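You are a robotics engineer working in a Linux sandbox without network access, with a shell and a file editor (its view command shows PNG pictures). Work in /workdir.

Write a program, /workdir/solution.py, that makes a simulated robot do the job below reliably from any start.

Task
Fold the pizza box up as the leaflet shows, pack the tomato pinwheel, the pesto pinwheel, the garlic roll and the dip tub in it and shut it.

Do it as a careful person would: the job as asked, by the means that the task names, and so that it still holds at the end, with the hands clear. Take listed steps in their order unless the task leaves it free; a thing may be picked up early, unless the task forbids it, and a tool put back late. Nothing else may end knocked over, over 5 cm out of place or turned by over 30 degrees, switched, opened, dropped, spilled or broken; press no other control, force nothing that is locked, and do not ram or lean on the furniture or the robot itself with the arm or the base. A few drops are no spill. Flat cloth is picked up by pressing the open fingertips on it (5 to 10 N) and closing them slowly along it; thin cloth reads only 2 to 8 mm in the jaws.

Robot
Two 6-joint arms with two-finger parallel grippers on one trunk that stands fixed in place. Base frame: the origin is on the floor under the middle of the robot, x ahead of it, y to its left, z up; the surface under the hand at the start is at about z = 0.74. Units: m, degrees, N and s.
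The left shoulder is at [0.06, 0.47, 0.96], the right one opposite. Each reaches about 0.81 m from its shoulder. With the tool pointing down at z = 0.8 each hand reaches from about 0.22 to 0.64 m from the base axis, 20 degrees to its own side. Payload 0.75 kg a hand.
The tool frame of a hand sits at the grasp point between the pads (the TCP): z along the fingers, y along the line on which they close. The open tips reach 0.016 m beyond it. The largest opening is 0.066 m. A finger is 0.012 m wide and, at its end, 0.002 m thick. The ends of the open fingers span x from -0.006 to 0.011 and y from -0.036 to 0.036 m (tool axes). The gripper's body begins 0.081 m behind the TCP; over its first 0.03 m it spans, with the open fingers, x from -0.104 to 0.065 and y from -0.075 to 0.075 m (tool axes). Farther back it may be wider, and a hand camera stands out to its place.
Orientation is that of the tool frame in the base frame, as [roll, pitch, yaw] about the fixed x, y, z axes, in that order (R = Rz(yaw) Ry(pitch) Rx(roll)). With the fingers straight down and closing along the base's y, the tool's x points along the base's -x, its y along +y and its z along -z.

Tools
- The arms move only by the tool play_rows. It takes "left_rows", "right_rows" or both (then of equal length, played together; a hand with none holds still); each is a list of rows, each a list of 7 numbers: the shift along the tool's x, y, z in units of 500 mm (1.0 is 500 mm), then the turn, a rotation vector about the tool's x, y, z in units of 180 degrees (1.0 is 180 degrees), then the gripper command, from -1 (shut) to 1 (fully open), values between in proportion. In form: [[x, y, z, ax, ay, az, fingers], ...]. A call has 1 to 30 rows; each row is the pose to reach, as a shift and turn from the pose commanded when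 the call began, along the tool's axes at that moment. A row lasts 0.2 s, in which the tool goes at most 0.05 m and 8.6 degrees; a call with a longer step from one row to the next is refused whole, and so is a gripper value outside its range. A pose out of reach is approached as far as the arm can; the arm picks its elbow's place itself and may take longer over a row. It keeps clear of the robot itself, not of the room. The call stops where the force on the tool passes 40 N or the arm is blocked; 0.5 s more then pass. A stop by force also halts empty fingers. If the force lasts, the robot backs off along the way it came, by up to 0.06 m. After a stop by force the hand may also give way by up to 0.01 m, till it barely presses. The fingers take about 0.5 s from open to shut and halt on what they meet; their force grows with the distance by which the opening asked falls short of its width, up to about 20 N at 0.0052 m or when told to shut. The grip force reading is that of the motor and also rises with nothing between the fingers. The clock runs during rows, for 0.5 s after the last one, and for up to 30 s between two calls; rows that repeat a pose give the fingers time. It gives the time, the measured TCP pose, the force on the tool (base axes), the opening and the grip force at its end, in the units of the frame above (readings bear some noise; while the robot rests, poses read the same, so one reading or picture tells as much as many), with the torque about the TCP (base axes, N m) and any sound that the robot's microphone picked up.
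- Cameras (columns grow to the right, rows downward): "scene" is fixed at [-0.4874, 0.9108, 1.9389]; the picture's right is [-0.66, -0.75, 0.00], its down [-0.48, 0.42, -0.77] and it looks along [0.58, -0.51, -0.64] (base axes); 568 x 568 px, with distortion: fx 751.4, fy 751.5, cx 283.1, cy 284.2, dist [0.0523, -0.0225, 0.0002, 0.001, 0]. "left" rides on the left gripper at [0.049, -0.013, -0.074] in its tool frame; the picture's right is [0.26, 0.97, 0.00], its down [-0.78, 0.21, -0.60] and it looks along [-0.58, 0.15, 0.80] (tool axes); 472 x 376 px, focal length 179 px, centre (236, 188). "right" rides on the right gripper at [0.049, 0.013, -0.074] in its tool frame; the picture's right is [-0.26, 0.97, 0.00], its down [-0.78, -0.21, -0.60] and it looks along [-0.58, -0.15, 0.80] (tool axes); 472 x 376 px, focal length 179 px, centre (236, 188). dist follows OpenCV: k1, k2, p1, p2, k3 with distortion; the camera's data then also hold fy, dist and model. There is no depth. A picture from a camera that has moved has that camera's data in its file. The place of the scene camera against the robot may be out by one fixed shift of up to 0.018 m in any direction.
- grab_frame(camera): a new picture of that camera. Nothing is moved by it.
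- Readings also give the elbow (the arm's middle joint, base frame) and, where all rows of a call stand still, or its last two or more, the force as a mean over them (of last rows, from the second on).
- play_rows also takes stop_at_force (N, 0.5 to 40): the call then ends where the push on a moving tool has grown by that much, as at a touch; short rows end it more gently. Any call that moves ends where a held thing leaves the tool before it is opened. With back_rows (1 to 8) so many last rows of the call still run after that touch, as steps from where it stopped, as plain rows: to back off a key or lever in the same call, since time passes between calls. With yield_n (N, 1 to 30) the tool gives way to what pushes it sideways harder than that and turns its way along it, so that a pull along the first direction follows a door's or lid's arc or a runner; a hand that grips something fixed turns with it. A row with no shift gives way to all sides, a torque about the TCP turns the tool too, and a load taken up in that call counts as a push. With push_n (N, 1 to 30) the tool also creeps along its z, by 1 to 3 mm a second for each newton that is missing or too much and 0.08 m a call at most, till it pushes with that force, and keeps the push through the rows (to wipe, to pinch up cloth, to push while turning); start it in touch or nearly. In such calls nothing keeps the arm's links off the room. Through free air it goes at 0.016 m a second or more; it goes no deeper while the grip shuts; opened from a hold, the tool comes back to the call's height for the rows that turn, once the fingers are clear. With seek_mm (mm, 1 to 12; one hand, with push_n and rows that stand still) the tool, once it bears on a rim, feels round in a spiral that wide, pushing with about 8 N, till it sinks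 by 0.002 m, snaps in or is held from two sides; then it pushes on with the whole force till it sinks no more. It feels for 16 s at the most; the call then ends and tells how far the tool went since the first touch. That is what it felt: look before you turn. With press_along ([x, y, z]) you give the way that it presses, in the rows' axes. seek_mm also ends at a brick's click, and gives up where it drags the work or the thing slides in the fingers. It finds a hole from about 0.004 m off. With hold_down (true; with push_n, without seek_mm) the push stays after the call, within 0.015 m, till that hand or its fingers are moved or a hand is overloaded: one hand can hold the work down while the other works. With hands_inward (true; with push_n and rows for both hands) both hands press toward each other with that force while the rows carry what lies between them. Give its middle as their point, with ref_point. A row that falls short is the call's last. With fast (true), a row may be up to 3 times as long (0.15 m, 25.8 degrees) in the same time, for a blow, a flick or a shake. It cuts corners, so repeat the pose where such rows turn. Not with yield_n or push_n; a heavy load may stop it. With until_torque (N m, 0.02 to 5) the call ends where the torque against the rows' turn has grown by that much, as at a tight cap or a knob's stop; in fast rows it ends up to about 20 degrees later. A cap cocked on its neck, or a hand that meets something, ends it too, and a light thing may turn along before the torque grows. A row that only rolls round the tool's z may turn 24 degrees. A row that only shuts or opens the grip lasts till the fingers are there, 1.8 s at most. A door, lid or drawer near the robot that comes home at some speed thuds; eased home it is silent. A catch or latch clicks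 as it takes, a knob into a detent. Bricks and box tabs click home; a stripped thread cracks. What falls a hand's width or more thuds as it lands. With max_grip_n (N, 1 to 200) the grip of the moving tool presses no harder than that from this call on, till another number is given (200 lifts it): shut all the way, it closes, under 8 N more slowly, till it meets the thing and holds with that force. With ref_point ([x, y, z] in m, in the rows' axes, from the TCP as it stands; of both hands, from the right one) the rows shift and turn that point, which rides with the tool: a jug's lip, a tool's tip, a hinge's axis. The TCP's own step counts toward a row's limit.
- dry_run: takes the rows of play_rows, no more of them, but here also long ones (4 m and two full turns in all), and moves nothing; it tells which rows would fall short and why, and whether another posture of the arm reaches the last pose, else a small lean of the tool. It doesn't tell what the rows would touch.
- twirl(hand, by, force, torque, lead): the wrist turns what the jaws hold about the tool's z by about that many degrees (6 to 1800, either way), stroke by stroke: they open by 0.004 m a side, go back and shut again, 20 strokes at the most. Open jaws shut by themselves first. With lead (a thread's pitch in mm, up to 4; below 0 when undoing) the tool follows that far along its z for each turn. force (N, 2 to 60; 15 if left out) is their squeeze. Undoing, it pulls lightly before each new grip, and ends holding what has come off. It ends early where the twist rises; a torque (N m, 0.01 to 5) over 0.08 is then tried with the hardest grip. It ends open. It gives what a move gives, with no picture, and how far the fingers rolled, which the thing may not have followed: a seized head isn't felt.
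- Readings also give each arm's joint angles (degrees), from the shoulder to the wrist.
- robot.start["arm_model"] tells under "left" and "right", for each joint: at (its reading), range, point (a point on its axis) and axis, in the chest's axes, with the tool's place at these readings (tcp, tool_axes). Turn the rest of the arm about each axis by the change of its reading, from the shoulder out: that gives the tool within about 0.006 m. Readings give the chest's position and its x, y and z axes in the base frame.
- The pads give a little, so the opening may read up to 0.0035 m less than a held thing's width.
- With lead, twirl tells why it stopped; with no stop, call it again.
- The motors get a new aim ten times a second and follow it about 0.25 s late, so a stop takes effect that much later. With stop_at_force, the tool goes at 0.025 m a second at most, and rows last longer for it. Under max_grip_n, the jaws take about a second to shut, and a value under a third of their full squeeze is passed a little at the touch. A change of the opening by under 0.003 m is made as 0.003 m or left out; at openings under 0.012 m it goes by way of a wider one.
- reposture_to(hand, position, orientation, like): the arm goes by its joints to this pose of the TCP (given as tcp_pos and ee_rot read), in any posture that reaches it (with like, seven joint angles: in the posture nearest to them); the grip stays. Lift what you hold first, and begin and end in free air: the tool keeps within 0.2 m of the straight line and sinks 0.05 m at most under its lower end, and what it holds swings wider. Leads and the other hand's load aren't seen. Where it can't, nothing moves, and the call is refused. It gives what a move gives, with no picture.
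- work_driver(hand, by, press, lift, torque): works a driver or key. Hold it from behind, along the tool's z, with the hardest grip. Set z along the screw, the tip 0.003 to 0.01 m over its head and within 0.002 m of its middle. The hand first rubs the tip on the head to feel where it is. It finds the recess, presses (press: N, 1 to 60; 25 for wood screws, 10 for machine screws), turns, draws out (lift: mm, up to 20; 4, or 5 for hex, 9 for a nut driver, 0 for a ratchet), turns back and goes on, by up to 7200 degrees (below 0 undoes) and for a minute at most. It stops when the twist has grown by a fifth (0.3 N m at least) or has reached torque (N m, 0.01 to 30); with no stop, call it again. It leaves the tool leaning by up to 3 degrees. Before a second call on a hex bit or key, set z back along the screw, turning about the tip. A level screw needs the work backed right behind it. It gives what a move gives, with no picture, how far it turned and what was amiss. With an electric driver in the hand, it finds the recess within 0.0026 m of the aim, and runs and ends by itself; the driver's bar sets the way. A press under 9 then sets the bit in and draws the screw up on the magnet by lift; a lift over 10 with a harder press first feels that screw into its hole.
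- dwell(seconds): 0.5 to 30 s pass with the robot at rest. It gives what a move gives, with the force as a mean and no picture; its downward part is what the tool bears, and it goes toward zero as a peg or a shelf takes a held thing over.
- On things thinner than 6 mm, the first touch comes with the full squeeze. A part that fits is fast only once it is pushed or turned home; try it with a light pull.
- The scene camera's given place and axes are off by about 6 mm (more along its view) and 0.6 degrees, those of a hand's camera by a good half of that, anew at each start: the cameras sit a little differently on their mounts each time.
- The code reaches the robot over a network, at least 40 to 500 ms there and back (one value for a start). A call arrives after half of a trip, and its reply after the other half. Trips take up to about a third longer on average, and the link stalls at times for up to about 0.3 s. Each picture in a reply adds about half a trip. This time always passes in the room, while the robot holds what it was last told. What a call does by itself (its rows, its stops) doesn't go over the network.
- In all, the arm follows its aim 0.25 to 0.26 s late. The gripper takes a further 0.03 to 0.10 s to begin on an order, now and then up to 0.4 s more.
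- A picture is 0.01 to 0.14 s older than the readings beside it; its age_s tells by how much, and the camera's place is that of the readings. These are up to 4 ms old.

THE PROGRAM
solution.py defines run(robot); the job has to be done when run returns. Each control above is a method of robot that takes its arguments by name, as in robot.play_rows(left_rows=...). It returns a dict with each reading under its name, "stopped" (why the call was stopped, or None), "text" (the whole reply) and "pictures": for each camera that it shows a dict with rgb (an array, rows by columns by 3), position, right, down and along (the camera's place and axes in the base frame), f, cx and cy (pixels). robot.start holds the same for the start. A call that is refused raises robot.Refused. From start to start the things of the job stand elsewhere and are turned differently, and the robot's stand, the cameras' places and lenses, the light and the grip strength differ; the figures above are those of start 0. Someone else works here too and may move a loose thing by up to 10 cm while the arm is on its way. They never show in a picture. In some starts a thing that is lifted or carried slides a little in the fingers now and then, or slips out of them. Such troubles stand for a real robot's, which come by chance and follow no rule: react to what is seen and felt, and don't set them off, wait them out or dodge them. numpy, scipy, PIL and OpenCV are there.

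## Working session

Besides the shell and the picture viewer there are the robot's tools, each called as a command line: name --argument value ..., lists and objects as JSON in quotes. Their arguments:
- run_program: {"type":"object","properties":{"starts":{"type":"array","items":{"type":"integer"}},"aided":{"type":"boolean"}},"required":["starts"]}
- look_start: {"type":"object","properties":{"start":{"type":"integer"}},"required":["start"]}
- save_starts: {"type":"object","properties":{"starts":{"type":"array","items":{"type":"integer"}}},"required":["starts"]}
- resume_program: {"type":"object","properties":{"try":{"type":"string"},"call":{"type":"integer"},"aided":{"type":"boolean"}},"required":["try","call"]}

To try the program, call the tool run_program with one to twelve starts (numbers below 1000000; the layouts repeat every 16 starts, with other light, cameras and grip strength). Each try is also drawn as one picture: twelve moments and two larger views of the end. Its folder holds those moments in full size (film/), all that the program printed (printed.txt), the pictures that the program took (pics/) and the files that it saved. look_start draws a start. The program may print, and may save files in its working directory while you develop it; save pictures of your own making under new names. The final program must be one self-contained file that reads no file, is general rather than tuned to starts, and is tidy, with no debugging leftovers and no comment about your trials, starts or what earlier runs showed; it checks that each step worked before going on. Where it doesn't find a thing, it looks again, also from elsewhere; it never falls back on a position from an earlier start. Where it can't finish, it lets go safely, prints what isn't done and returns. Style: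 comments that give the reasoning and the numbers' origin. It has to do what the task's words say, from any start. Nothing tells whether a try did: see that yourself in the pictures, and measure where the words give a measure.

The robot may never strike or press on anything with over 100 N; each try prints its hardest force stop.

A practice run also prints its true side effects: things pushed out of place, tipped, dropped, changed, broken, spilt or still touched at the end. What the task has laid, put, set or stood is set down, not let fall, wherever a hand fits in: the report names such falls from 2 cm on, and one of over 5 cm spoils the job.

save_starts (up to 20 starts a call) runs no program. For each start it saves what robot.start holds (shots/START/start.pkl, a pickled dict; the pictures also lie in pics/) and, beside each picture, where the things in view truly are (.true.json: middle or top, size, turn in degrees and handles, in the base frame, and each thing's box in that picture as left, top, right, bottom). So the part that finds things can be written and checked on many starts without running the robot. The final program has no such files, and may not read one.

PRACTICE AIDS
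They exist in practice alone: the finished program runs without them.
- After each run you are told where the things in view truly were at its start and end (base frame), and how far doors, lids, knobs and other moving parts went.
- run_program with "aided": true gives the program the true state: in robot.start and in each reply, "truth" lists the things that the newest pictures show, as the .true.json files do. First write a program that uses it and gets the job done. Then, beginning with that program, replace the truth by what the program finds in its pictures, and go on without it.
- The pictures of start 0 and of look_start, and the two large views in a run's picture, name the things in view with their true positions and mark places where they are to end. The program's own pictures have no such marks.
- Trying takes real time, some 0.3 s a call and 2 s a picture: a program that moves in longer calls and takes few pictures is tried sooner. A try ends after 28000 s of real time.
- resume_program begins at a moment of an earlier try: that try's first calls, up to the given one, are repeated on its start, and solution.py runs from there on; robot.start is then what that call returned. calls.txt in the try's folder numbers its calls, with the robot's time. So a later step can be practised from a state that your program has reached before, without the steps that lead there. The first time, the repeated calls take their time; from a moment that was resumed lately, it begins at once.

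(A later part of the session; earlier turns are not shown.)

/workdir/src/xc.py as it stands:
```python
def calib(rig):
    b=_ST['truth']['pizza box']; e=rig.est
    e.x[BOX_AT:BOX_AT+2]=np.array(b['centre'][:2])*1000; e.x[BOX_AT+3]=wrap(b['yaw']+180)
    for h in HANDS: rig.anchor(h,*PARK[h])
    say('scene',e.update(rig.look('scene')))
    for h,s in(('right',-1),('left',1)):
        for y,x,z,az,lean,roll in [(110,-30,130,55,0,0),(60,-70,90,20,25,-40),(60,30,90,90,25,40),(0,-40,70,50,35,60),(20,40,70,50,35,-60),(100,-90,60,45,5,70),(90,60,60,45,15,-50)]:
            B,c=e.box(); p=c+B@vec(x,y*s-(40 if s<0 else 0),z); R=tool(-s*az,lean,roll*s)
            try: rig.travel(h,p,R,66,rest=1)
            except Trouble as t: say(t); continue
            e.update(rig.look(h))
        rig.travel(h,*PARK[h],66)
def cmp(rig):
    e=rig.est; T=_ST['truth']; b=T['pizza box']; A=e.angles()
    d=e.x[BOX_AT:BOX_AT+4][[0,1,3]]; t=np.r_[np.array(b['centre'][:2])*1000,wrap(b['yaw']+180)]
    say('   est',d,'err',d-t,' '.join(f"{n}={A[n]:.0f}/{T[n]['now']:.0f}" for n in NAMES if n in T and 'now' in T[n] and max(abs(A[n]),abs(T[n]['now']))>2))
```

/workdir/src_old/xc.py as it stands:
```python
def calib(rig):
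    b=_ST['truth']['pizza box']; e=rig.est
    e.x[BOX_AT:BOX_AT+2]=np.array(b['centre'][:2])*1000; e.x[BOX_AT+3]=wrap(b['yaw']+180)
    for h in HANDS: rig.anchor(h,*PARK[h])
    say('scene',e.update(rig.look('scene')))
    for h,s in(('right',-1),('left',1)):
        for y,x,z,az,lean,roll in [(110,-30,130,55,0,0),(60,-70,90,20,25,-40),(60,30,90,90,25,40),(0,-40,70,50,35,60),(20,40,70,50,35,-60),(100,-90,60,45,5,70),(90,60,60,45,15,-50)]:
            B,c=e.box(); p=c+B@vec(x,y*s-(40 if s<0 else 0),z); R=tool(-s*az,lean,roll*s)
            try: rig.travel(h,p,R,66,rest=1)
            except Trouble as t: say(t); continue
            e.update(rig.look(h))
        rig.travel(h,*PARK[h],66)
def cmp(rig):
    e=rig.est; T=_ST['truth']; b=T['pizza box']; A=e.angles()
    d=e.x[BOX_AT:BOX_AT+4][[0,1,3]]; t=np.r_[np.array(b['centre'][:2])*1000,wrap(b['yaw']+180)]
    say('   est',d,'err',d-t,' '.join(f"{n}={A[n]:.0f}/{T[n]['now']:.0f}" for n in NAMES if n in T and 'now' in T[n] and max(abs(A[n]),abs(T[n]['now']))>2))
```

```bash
                if best is None or score > best[0]:
                    best = score, R, Q
        if best is None:
            raise Trouble(f"the {name} is out of reach")
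        return best[1:]

    def pack(self, again, name):
        arm = self.arm["left"]
        if again or not self.packed:
            self.park("right")
            self.park("left")
            self.survey()
        place, cam = self.seek_food(name)
        for _ in range(4):
            if norm(place - self.slot(name)) < 10:
                return self.packed.add(name)
            R, Q = self.food_grip(name, place, cam)
            low = UP * (5 + tip_drop(R))
            self.travel("left", place + low + 55 * UP, R, OPEN, rest=1)
            cam = self.look("left")
            aimed_at, place = place, self.see_food(cam, name, place, 120)
            if place is None:
                place, cam = self.seek_food(name)
            elif norm(place - aimed_at) < 12:
                break
        else:
            raise Trouble(f"the {name} doesn't keep still")
        self.move(step=8, left=[(place + low + 40 * UP, R), (place + low, R)], rest=1)
        # Dough keeps a dent from 7 N on.
        self.play({"left": [(arm.goal, 0)] * 4}, max_grip_n=4)
        if abs(arm.width - FOOD[name][1]) > 11:
            raise Trouble(f"the fingers have missed the {name}")
        # Over the 54 mm front wall, with a margin for sag and for sliding in the fingers.
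        over = lambda p: vec(*p[:2], TABLE + 70) + low
        to = self.slot(name)
        try:
            self.move(step=14, left=[(over(place), R), (over(to), Q)])
            self.move(step=7, left=[(to + low, Q)], rest=1)
        except Trouble:
            if arm.width > 30:
                self.move(step=8, left=[(over(arm.pose()[0]), R), (over(place), R), (place + low, R)])
            raise
        self.play({"left": [(arm.goal, min(OPEN, max(arm.width, FOOD[name][1]) + 9))] * 2})
        self.move(step=10, left=[(to + low - Q[:, 2] * 40, Q), (over(to), Q, OPEN)], options={"max_grip_n": 200})
        if spot_food(self.look("left"), name, to, 12) is None:
            raise Trouble(f"the {name} is not in its place")
        self.packed.add(name)

    # ---- shutting

    def on_lid(self, back, lid, reach, force):
        """Both open fingertips of the right hand on the lid's outside, `reach` from its hinge."""
        R, t = fold({"back": back, "lid": lid})["lid"]
        A = jaws(X, 0, Y, 45 - max(lid - 10, 0) / 5.5)
        return R @ vec(0, -136.6 - reach, -5 * abs(R[:, 2] @ A[:, 0])) + t, A, 50, R[:, 2] * force

    def on_flap(self, lid, flap, reach, force):
        """The left's open fingertips on the flap. Their push rocks the back by 4 degrees, till the wings stop it."""
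        R, t = fold({"back": 86, "lid": lid + 4, "flap": flap})["flap"]
        A = jaws(X, 0, -Y, 50)
        return R @ vec(0, -299 - reach, 0) + t + 5 * A[:, 0], A, 50, R[:, 2] * force

    def raise_lid(self):
        """Stand the back up and bring the lid over till its wings are inside; the light box is held meanwhile."""
        self.grip_far("left", 45, 45)
        self.carry("left", 395, -35, 5)
        self.upright("left", 89, 4)
        back, lid = self.angle("back"), self.angle("lid")
        if back < 25:
            R = self.on_lid(0, 0, 0, 0)[1]
            self.go("right", (vec(0, -325, 60), R, 50))
            self.recheck()
            self.slide(8, right=[(vec(0, y, tip_drop(R) + 2.5), R) for y in (-315, -290)])
            path = [self.on_lid(a, min(a - 5, 10), 148, 0.6) for a in np.linspace(max(10, back), 60, 6)]
        else:
            self.go("right", self.on_lid(back - 18, lid, 135, 0))
            path = [self.on_lid(back, lid, 135, 0.6)]
        self.slide(12, right=path + [self.on_lid(a, max(lid, 10), d, 0.8) for a, d in ((70, 135), (80, 118), (91, 100))])
        # Farther down, the flap would meet the left hand.
        self.slide(8, right=[self.on_lid(91, max(lid, a), 100, 1.2) for a in (25, 42)])
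        p, R = self.here("left")
        self.slide(8, left=[(p, R, 0, NONE), (p, R, 16), (p - R[:, 2] * 60, R), (p - R[:, 2] * 60 + 50 * Y, R)])
        self.held = None

    def see_lid(self, *expected):
        self.survey(*({"back": back, "lid": lid} for back, lid in
                      (expected, (88, 91), (85, 80), (84, 65), (52, 52), (52, 25), (30, 5), (8, 0))))
        return self.angle("back") + self.angle("lid")

    def shut(self, again):
        """The flap is pushed in past the front wall. It then springs against that wall, which keeps the lid shut."""
        if again:
            if self.see_lid(self.angle("back"), self.angle("lid")) > 174:
                return
            self.measure("flap", self.angle("flap"))
        if self.angle("back") + self.angle("lid") < 130:
            self.raise_lid()
        else:
            self.go("right", self.on_lid(85, self.angle("lid") - 15, 100, 0))
        self.slide(8, right=[self.on_lid(90, a, 100, 1.2) for a in (55, 62, 69)])
        self.est.expect("back", 90, 1)
        self.est.expect("lid", 69, 3)
        self.est.shaken(3, 2)
        first = min(self.angle("flap"), 70) - 18
        p, R = self.on_flap(69, first, 34, 0)[:2]
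        self.go("left", (p + vec(0, 25, 10), R, 50))
        self.recheck()
        if self.angle("lid") < 60:
            raise Trouble("the lid doesn't come down")
        self.slide(5, left=[self.on_flap(69, a, 34, f) for a, f in ((first, 0), (80, 0.8), (95, 1.4), (112, 2.2))])
        # Both hands go down together; the left's tips slide up the flap to stay over the front wall.
        for lid, flap, reach in ((73, 112, 30), (77, 112, 23), (80, 108, 15)):
            self.slide(3, left=[self.on_flap(lid, flap, reach, 2)], right=[self.on_lid(89, lid + 2, 100, 2)])
        self.slide(8, left=[(vec(0, 125, 85), R, 50, NONE)])
        self.slide(4, rest=3, right=[self.on_lid(90, 90, 110, 2), self.on_lid(90, 90, 110, 7)])
        self.lift("right")
        self.robot.dwell(seconds=3)
        self.est.expect("flap", 88, 1)
        self.est.shaken(4, 2)
        if self.see_lid(88, 91) < 174:
            self.est.expect("flap", 45, 10)
            raise Trouble("the lid has sprung open")

    # ---- all of it

    def steps(self):
        yield "finding the blank", self.find_blank
        yield "the far side", self.far_side
        yield "the near side", self.near_side
        for end, step in (("back", self.back_ear), ("front", self.front_ear)):
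            for side in ("near", "far"):
                yield f"the {side} {end} ear", partial(step, side=side)
        yield "raising the front wall", self.raise_front
        yield "rolling the front wall", self.roll_front
        yield "locking the tabs", self.lock_front
        yield "floating the lid", self.float_lid
        # The wings have to rest square to pass inside the sides, so they are creased flat.
        # The flap is bent less, as its spring is needed.
        for name, hand, end, place in (("near wing", "left", 172, (438, 55, -3)), ("far wing", "right", 172, (425, 55, -12)),
                                       ("flap", "right", 125, (425, 55, -12))):
            yield "the " + name, partial(self.lid_flap, name=name, hand=hand, end=end, place=place)
        for name in FOOD:
            yield "packing the " + name, partial(self.pack, name=name)
        yield "shutting the lid", self.shut

    def attempt(self, title, step):
        for again in range(TRIES):
            try:
                if again:
                    self.held = None
                    self.withdraw()
                    self.est.shaken(5, 3)
                step(again)
                return True
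            except (Trouble, self.robot.Refused) as why:
                print(f"{title}: {why}")
        return False


TRIES = 4
RIGHT_GRIP = (-33, 43)


def run(robot):
    job = Job(robot)
    job.packed = set()
    left = list(job.steps())
    with suppress(Trouble, robot.Refused):
        job.withdraw()
        while left and job.attempt(*left[0]):
            left.pop(0)
    with suppress(Trouble, robot.Refused):
        job.withdraw()
    print("Not done: " + ", ".join(title for title, _ in left) if left else "The box is folded, packed and shut.")
E
python3 - <<'E'
s=open('/workdir/src/a_math.py').read()
s=s.replace("from itertools import product","from functools import partial\nfrom itertools import product")
open('/workdir/src/a_math.py','w').write(s)
s=open('/workdir/src/c_est.py').read()
s=s.replace('''    def seat(self, cam, x):''','''    def moved(self, x, y, yaw, spread):
        self.x[BOX_AT:BOX_AT + 2], self.x[BOX_AT + 3] = (x, y), yaw
        self.shaken(spread, spread / 2 + 1)

    def seat(self, cam, x):''')
s=s.replace('''    def choose(self, cams, options):''','''    def apparent(self, cam):
        """Where this camera alone would put the box."""
        trial = deepcopy(self)
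        trial.search([cam], 120, (), gain=0)
        return trial.box()[1]

    def aim_scene(self, cam, apparent):
        """Turn the scene camera so that what it saw at `apparent` lies where the hands found the box."""
        by = np.degrees(np.cross(unit(apparent - cam.p), unit(self.box()[1] - cam.p)))
        for k in range(3):
            self.reset(SCENE_AT + 3 + k, by[k], 0.4)

    def choose(self, cams, options):''')
s=s.replace("def search(self, cams, span, turns):","def search(self, cams, span, turns, gain=0.06):").replace(".max() + 0.06",".max() + gain")
open('/workdir/src/c_est.py','w').write(s)
s=open('/workdir/src/a_math.py').read()
s=s.replace("from functools import partial","from copy import deepcopy\nfrom functools import partial")
open('/workdir/src/a_math.py','w').write(s)
E
```

```text
(no output)
```

```bash
cd /workdir; ls -la . src src_old; wc -l src/*.py; cat build.py; cat src/dev.py
```

```text
.:
total 55504
drwxr-xr-x  9 agent agent     4096 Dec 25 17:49 .
drwxr-xr-x 22 root  root      4096 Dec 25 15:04 ..
-rwxr-xr-x  1 agent agent      625 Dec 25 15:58 build.py
-rw-r--r--  1 agent agent 54368231 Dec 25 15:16 cal.pkl
-rw-r--r--  1 agent agent  2295200 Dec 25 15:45 hull.npy
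-rw-r--r--  1 agent agent     1757 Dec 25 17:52 lib.py
-rw-r--r--  1 agent agent      307 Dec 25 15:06 mont.py
-rw-r--r--  1 agent agent     2778 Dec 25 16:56 off.py
drwxr-xr-x  2 agent agent     4096 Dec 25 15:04 pics
drwxr-xr-x 45 agent agent     4096 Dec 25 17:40 runs
drwxr-xr-x 18 agent agent     4096 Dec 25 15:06 shots
-rw-r--r--  1 agent agent    76580 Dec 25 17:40 solution.py
drwxr-xr-x  2 agent agent     4096 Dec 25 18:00 src
drwxr-xr-x  2 agent agent     4096 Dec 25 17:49 src_old
drwxr-xr-x  3 agent agent     4096 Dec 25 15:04 start0
-rw-r--r--  1 agent agent      640 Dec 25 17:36 t1.py
-rw-r--r--  1 agent agent     1115 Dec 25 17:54 t2.py
-rw-r--r--  1 agent agent     1046 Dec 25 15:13 t3.py
-rw-r--r--  1 agent agent      982 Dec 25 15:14 t4.py
-rw-r--r--  1 agent agent     1131 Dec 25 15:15 t5.py
-rw-r--r--  1 agent agent     2191 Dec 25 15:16 t6.py
-rw-r--r--  1 agent agent     1134 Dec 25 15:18 t7.py
-rw-r--r--  1 agent agent     1789 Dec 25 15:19 t8.py
-rw-r--r--  1 agent agent     1090 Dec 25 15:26 t9.py
drwxr-xr-x  2 agent agent     4096 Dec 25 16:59 v

src:
total 144
drwxr-xr-x 2 agent agent  4096 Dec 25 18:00 .
drwxr-xr-x 9 agent agent  4096 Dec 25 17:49 ..
-rw-r--r-- 1 agent agent  4689 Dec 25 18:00 a_math.py
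-rw-r--r-- 1 agent agent  4923 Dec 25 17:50 b_box.py
-rw-r--r-- 1 agent agent  2118 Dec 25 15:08 base0.py
-rw-r--r-- 1 agent agent 15641 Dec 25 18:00 c_est.py
-rw-r--r-- 1 agent agent  2949 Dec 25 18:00 c_food.py
-rw-r--r-- 1 agent agent 11900 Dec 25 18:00 d_move.py
-rw-r--r-- 1 agent agent  3961 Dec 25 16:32 dev.py
-rw-r--r-- 1 agent agent  1266 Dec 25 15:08 e1.py
-rw-r--r-- 1 agent agent   949 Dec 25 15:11 e2.py
-rw-r--r-- 1 agent agent   761 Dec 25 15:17 e3.py
-rw-r--r-- 1 agent agent 10789 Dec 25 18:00 e_job.py
-rw-r--r-- 1 agent agent 27082 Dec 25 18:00 f_job.py
-rw-r--r-- 1 agent agent  1746 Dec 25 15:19 kin0.py
-rw-r--r-- 1 agent agent  4560 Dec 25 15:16 vis0.py
-rw-r--r-- 1 agent agent  1096 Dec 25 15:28 x1.py
-rw-r--r-- 1 agent agent  1673 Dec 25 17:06 x2.py
-rw-r--r-- 1 agent agent   762 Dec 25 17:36 x3.py
-rw-r--r-- 1 agent agent  1043 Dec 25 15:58 xc.py

src_old:
total 120
drwxr-xr-x 2 agent agent  4096 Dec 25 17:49 .
drwxr-xr-x 9 agent agent  4096 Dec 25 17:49 ..
-rw-r--r-- 1 agent agent  4323 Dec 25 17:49 a_math.py
-rw-r--r-- 1 agent agent  4327 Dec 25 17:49 b_box.py
-rw-r--r-- 1 agent agent  2118 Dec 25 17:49 base0.py
-rw-r--r-- 1 agent agent  9594 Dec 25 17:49 c_est.py
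-rw-r--r-- 1 agent agent 10794 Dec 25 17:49 d_move.py
-rw-r--r-- 1 agent agent  3961 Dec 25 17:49 dev.py
-rw-r--r-- 1 agent agent  1266 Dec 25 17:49 e1.py
-rw-r--r-- 1 agent agent   949 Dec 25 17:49 e2.py
-rw-r--r-- 1 agent agent   761 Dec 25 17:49 e3.py
-rw-r--r-- 1 agent agent 23579 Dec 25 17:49 e_job.py
-rw-r--r-- 1 agent agent  1746 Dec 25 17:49 kin0.py
-rw-r--r-- 1 agent agent  4560 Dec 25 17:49 vis0.py
-rw-r--r-- 1 agent agent  1096 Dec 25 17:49 x1.py
-rw-r--r-- 1 agent agent  1673 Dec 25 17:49 x2.py
-rw-r--r-- 1 agent agent   762 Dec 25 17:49 x3.py
-rw-r--r-- 1 agent agent  1043 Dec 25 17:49 xc.py
  150 src/a_math.py
  113 src/b_box.py
   44 src/base0.py
  296 src/c_est.py
   53 src/c_food.py
  254 src/d_move.py
   60 src/dev.py
   20 src/e1.py
   20 src/e2.py
   13 src/e3.py
  232 src/e_job.py
  555 src/f_job.py
   29 src/kin0.py
   72 src/vis0.py
   17 src/x1.py
   31 src/x2.py
   11 src/x3.py
   16 src/xc.py
 1986 total
#!/usr/bin/env python3
"""build.py EXP [run checkpoint] : dev solution.py from src/[a-z]_*.py + dev.py + src/EXP.py"""
import sys,glob,pickle,base64,zlib
s=''.join(open(f).read() for f in sorted(glob.glob('src/[a-y]_*.py')))
res=None
if len(sys.argv)>2:
    run=glob.glob(f'runs/{sys.argv[2]}*')[0]
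    n,st=pickle.load(open(run+'/ck.pkl','rb'))[sys.argv[3]]; res=(n,base64.b64encode(zlib.compress(st)).decode(),sys.argv[3]); print('resume',run,n)
s+=f'RESUME={res!r}\n'+open('src/dev.py').read()+open('src/xc.py').read()+open(f'src/{sys.argv[1]}.py').read()
compile(s,'solution.py','exec'); open('solution.py','w').write(s)
# ---- dev helpers
import pickle, base64, time, traceback, zlib
np.set_printoptions(precision=1, suppress=True, linewidth=220)
_LOG=[]; _TXT=open('log.txt','w'); _ST={'calls':0,'truth':{}, 'ck':{}}
SHORT={'right side':'near','left side':'far','right front ear':'near front ear','left front ear':'far front ear','right back ear':'near back ear','left back ear':'far back ear','front wall':'front','wall top':'top','inner wall':'inner','back wall':'back','lid':'lid','lid flap':'flap','right lid wing':'near wing','left lid wing':'far wing'}
def say(*a):
    print(f"[{_ST['calls']}]",*[round(float(x),1) if isinstance(x,(float,np.floating)) else {k:round(float(v)) for k,v in x.items()} if isinstance(x,dict) else x for x in a],file=_TXT,flush=True)
class Spy:
    def __init__(s,r):
        s.r=r; s.start=r.start; s.Refused=r.Refused; s.note(r.start)
    def note(s,d):
        for t in d.get('truth',[]) or []:
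            n=t['name'].replace('pizza box ',''); t=dict(t); t['call']=_ST['calls']; _ST['truth'][SHORT.get(n,n)]=t
    def __getattr__(s,n):
        def f(**k):
            d=getattr(s.r,n)(**k); _ST['calls']+=1; s.note(d)
            if n=='play_rows': _ST['rows']=len(k.get('left_rows') or k.get('right_rows'))
            e={a:b for a,b in d.items() if a not in('pictures','text')}; e['fn']=n; e['call']=_ST['calls']
            e['pictures']={c:{a:b for a,b in p.items() if a!='rgb'} for c,p in d.get('pictures',{}).items()}
            rig=_ST.get('rig')
            if rig: e['x']=rig.est.x.copy(); e['arm']={h:(a.goal.copy(),a.way.copy(),a.sent,a.q.copy()) for h,a in rig.arm.items()}
            if n=='grab_frame' and rig: e['C']=rig.est.C.astype(np.float64); e['jpg']=cv2.imencode('.png',d['pictures'][k['camera']]['rgb'])[1]
            _LOG.append(e)
            ex=[l for l in d.get('text','').split('\n') if not l.startswith(('left','right','time','chest','taken'))]
            ex=[l for l in ex if not l.startswith('stops so far')]
            if d.get('stopped') or any(ex): say('   !!',n,d.get('stopped'),ex)
            return d
        return f
def truth(*names):
    T=_ST['truth']; o=[]
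    for n in names or [k for k in NAMES if k in T]:
        if n in T and 'now' in T[n]:
            if names or abs(T[n]['now'])>.5: o.append(f"{n}={T[n]['now']:.0f}"+('' if _ST['calls']-T[n]['call']<3 else '(old)'))
    b=T.get('pizza box')
    if b: o.append(f"box {np.array(b['centre'])*1000} {wrap(b['yaw']+180)} tilt {b.get('tilt')}"+('' if _ST['calls']-b['call']<3 else '(old)'))
    return ' '.join(o)
def checkpoint(rig,name):
    r=rig.robot; rig.robot=None
    _ST['ck'][name]=(_ST['calls'],pickle.dumps(rig.state() if hasattr(rig,'state') else {k:v for k,v in vars(rig).items() if k not in('arm','est','robot','reply','shape')}|{'arm':{h:{k:v for k,v in vars(a).items() if k!='est'} for h,a in rig.arm.items()},'est':vars(rig.est)})); rig.robot=r
    say('== checkpoint',name,'call',_ST['calls'],'t',rig.reply.get('time'))
def restore(rig):
    if RESUME is None: return False
    _ST['calls']=RESUME[0]; S=pickle.loads(zlib.decompress(base64.b64decode(RESUME[1])))
    vars(rig.est).update(S.pop('est'))
    for h,a in S.pop('arm').items(): vars(rig.arm[h]).update(a)
    vars(rig).update(S); rig.reply=rig.robot.start; return True
def dump():
    pickle.dump(_LOG,open('log.pkl','wb')); pickle.dump(_ST['ck'],open('ck.pkl','wb'))
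def where(rig,h,tag=''):
    B,c=rig.est.box(); a=rig.arm[h]; p=B.T@(a.pose()[0]-c); g=B.T@(a.aim()[0]-c)
    say(tag,h,'tip',p,'off',p-g,'F',B.T@a.force,'w',a.width,'rows',_ST.get('rows'))
def run(robot):
    try: main(Spy(robot))
    except Exception: say('\n'.join(l for l in traceback.format_exc().split('\n') if not l.strip().startswith(('~','^')))[-900:]); print('CRASH')
    finally: dump()
def stages(rig,*steps):
    restore(rig); on=RESUME is None or RESUME[2] not in [n for n,_ in steps]
    for n,f in steps:
        if on: f(); checkpoint(rig,n)
        elif n==RESUME[2]: on=True
```

```bash
cd /workdir; cat src/a_math.py src/b_box.py
```

```text
from contextlib import suppress
from copy import deepcopy
from functools import partial
from itertools import product

import cv2
import numpy as np
from numpy.lib.stride_tricks import sliding_window_view
from scipy.ndimage import binary_erosion, map_coordinates
from scipy.signal import fftconvolve
from scipy.spatial.transform import Rotation

# Lengths are millimetres and angles degrees throughout; only the calls to the robot use metres.
HANDS = ("left", "right")
X, Y, UP = np.eye(3)
NONE = np.zeros(3)
# The table's top and near edge in the base frame, and the top of the 12 mm serving board.
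TABLE, TABLE_EDGE, BOARD = 740.0, 270.0, 752.0


def turn(vec):
    return cv2.Rodrigues(np.radians(np.asarray(vec, float)))[0]


def turn_vec(R):
    return Rotation.from_matrix(R).as_rotvec(degrees=True)


def Rx(a):
    return turn([a, 0, 0])


def Ry(a):
    return turn([0, a, 0])


def Rz(a):
    return turn([0, 0, a])


def vec(*a):
    return np.array(a, float)


def norm(v):
    return float(np.linalg.norm(v))


def unit(v):
    return np.asarray(v, float) / norm(v)


def cos(a):
    return np.cos(np.radians(a))


def sin(a):
    return np.sin(np.radians(a))


def atan2(y, x):
    return np.degrees(np.arctan2(y, x))


def wrap(a):
    return (a + 180) % 360 - 180


class Trouble(Exception):
    """A step did not come out as it should."""


# ---------------------------------------------------------------- the arm

# Link lengths from robot.start["arm_model"], with all joints turned back to zero.
UPPER = vec(59.55, 0, 300)
FORE = 300.0
WRIST_TO_TCP = 199.7
DOWN = np.diag([-1.0, 1.0, -1.0])
SHOULDER = {"left": vec(60, 470, 960), "right": vec(60, -470, 960)}


def forward(hand, q):
    """TCP, tool axes and the six joints' axes and points."""
    s = SHOULDER[hand]
    R0 = Rz(q[0])
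    elbow = s + R0 @ Ry(q[1]) @ UPPER
    R2 = R0 @ Ry(q[1] + q[2])
    wrist = elbow + R2[:, 2] * FORE
    R3 = R2 @ Rz(q[3])
    R = R3 @ Ry(q[4]) @ Rz(q[5])
    axes = np.array([UP, R0[:, 1], R0[:, 1], R2[:, 2], R3[:, 1], R[:, 2]])
    return wrist + R[:, 2] * WRIST_TO_TCP, R, axes, np.array([s, s, elbow, wrist, wrist, wrist])


def inverse(hand, p, R):
    """The joints for a tool pose (elbow up, wrist bent down), or None out of reach."""
    w = p - R[:, 2] * WRIST_TO_TCP - SHOULDER[hand]
    a, skew = norm(UPPER), atan2(UPPER[0], UPPER[2])
    c = (w @ w - a * a - FORE * FORE) / (2 * a * FORE)
    if c > 0.9995:
        return None
    bend = np.degrees(np.arccos(c))
    q0 = atan2(w[1], w[0])
    q1 = atan2(np.hypot(w[0], w[1]), w[2]) - atan2(FORE * sin(bend), a + FORE * c) - skew
    M = (Rz(q0) @ Ry(q1 + bend + skew)).T @ R
    q4 = np.degrees(np.arccos(np.clip(M[2, 2], -1, 1)))
    return vec(q0, q1, bend + skew, atan2(M[1, 2], M[0, 2]), q4, atan2(M[2, 1], -M[2, 0]))


def weight_torque(hand, q):
    """Rough torque of the arm's own weight on each joint (N m): three lumps, upper arm to hand."""
    _, R, axes, at = forward(hand, q)
    torque = np.zeros(6)
    for last, kg, c in ((1, 0.8, 0.3 * at[1] + 0.7 * at[2]), (2, 0.75, 0.4 * at[2] + 0.6 * at[3]),
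                        (5, 0.9, at[3] + 90 * R[:, 2] - 12 * R[:, 0])):
        arm = (c - at[:last + 1]) / 1000
        torque[:last + 1] += 9.81 * kg * (axes[:last + 1, 1] * arm[:, 0] - axes[:last + 1, 0] * arm[:, 1])
    return torque


def tool(azimuth, lean, roll=0.0):
    """Fingers leaning from straight down toward an azimuth; at roll 0 the camera is underneath."""
    return Rz(azimuth) @ Ry(-lean) @ DOWN @ Rz(roll)


def aimed(azimuth, lean, closing):
    """As tool(), rolled so that the tool's y lies as nearly as it can along `closing`."""
    z = tool(azimuth, lean)[:, 2]
    y = unit(closing - z * (z @ closing))
    return np.array([np.cross(y, z), y, z]).T


def balls(hand, q, gap):
    """The arm from the elbow on as spheres (x, y, z, radius); the first ten are the fingers."""
    p, R, _, at = forward(hand, q)
    lens = 13 if hand == "right" else -13
    local = [(x, s * (gap / 2 + y), z, r) for x, y, z, r in
             ((2.5, 2, 12, 5), (2, 5, 0, 9), (1, 9, -15, 13), (0, 12, -32, 18), (0, 15, -55, 24)) for s in (1, -1)]
    local += [(0, y, -91, 25) for y in (-56, -28, 0, 28, 56)]
    local += [(50, lens, -82, 13), (-50, 0, -125, 16), (-88, 0, -116, 30), (-6, 0, -128, 32), (0, 0, -165, 28)]
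    local = np.array(local, float)
    fore = [np.r_[at[3] + (at[2] - at[3]) * k / FORE, r] for k, r in ((0, 32), (50, 42), (95, 42), (150, 30), (210, 30), (255, 32), (300, 42))]
    return np.r_[np.c_[local[:, :3] @ R.T + p, local[:, 3]], fore]


def apart(a, b):
    return float((np.linalg.norm(a[:, None, :3] - b[:, :3], axis=2) - a[:, None, 3] - b[:, 3]).min())


# ---------------------------------------------------------------- the box

# Box frame: origin on the table under the middle of the base, +y toward the front wall, -y toward
# the lid, +x toward the side that is far from the robot. Outlines are those of the flat blank.
CARD = 3.0


def mirror(outline):
    return [(-x, y) for x, y in outline[::-1]]


def both(half):
    return half + mirror(half)


def blank():
    """name: (parent, a point of its crease, the crease's axis for folding inward, outline)."""
    panels = {
        "base": (None, (0, 0), (0, 0), both([(81.5, -86.5), (81.5, 86.5)])),
        "front": ("base", (0, 86.5), (1, 0), both([(81.6, 86.5), (81.6, 136.5)])),
        "top": ("front", (0, 136.5), (1, 0), both([(78, 136.5), (78, 143.6)])),
        "inner": ("top", (0, 143.6), (1, 0),
                  both([(78, 143.6), (75.5, 192), (62, 192), (60, 195), (29, 195), (27, 192)])),
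        "back": ("base", (0, -86.5), (-1, 0), both([(81.4, -136.6), (81.4, -86.5)])),
        "lid": ("back", (0, -136.6), (-1, 0), both([(77.2, -299), (77.3, -136.6)])),
        "flap": ("lid", (0, -299), (-1, 0), both([(60, -340.3), (71, -299)])),
    }
    for s, side in ((1, "far"), (-1, "near")):
        f = (lambda outline: outline) if s > 0 else mirror
        panels[side] = ("base", (81.5 * s, 0), (0, -s),
                        f([(81.5, -83.3), (131.5, -83.3), (131.5, 83.3), (81.5, 83.3)]))
        panels[side + " front ear"] = (side, (0, 83.3), (1, 0), f(
            [(84.9, 83.3), (129.7, 83.3), (129.7, 123.8), (119, 142.4), (84.9, 142.4)]))
        panels[side + " back ear"] = (side, (0, -83.3), (-1, 0), f(
            [(84.9, -139.4), (119.2, -139.4), (129.7, -120), (129.7, -83.3), (84.9, -83.3)]))
        panels[side + " wing"] = ("lid", (77.3 * s, 0), (0, -s), f(
            [(77.3, -291), (117.9, -275.5), (118, -188), (109.8, -169.3), (101.4, -156.6),
             (93.5, -148.6), (86, -143.3), (77.3, -141.8)]))
    return {k: (v[0], vec(*v[1], CARD / 2), vec(*v[2], 0), np.array(v[3], float)) for k, v in panels.items()}


PANELS = blank()
NAMES = list(PANELS)
PANEL_BLOCK = {k: (np.r_[v[3].min(0), 0], np.r_[v[3].max(0), CARD]) for k, v in PANELS.items()}
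# The outlines in short steps, so that they can be drawn even where a corner lies behind a camera.
RIMS = {k: np.array([(*p, CARD / 2) for a, b in zip(v[3], np.roll(v[3], -1, 0))
                     for p in np.linspace(a, b, 8, endpoint=False)]) for k, v in PANELS.items()}
SLOT = [(26.8, 77), (26.8, 81.5), (63.2, 81.5), (63.2, 77)]


def inside(outline, p):
    a, b = outline[:, None], np.roll(outline, -1, 0)[:, None]
    across = (a[..., 1] > p[:, 1]) != (b[..., 1] > p[:, 1])
    x = a[..., 0] + (b[..., 0] - a[..., 0]) * (p[:, 1] - a[..., 1]) / (b[..., 1] - a[..., 1] + 1e-9)
    return (across & (p[:, 0] < x)).sum(0) % 2 == 1


def face_samples():
    """Points spread evenly over each panel, from a 10 mm lattice that is askew to its edges."""
    P = np.array([(x, y, CARD / 2) for x, y in product(range(-380, 380, 10), repeat=2)]) @ Rz(31.7).T
    return {name: P[inside(panel[3], P)] for name, panel in PANELS.items()}


def edge_samples():
    """Points every 4 mm along the panels' rims: panel, place, outward normal, the panel beyond a crease."""
    rims = [(n, PANELS[n][3]) for n in NAMES] + [("base", np.array(s)) for s in (SLOT, mirror(SLOT))]
    panel, place, normal, beyond = [], [], [], []
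    for name, outline in rims:
        for a, b in zip(outline, np.roll(outline, -1, 0)):
            length = norm(b - a)
            if length < 4:
                continue
            count, t = max(1, int(length / 4)), (b - a) / length
            p = a + np.outer(1.5 + (np.arange(count) + 0.5) / count * (length - 3), t)
            n = vec(t[1], -t[0])
            other = np.full(count, -1)
            for k, m in enumerate(NAMES):
                if m != name:
                    other[inside(PANELS[m][3], p + n)] = k
            panel += [NAMES.index(name)] * count
            place += list(p)
            normal += [n] * count
            beyond += list(other)
    return np.array(panel), np.array(place), np.array(normal), np.array(beyond)


FACES = face_samples()
EDGE_PANEL, EDGE_PLACE, EDGE_NORMAL, EDGE_BEYOND = edge_samples()


def ancestry():
    moves = np.zeros((len(NAMES), len(NAMES)), bool)
    for i, name in enumerate(NAMES):
        while name != "base":
            moves[i, NAMES.index(name)] = True
            name = PANELS[name][0]
    return moves


MOVED_BY = ancestry()


def fold(angles, R=np.eye(3), t=np.zeros(3)):
    """For each panel the map (R, t) from the flat blank to its folded place."""
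    out = {"base": (R, t)}
    for name, (parent, pivot, axis, _) in PANELS.items():
        if parent:
            Rp, tp = out[parent]
            Q = turn(axis * angles.get(name, 0.0))
            out[name] = (Rp @ Q, tp + Rp @ (pivot - Q @ pivot))
    return out
```

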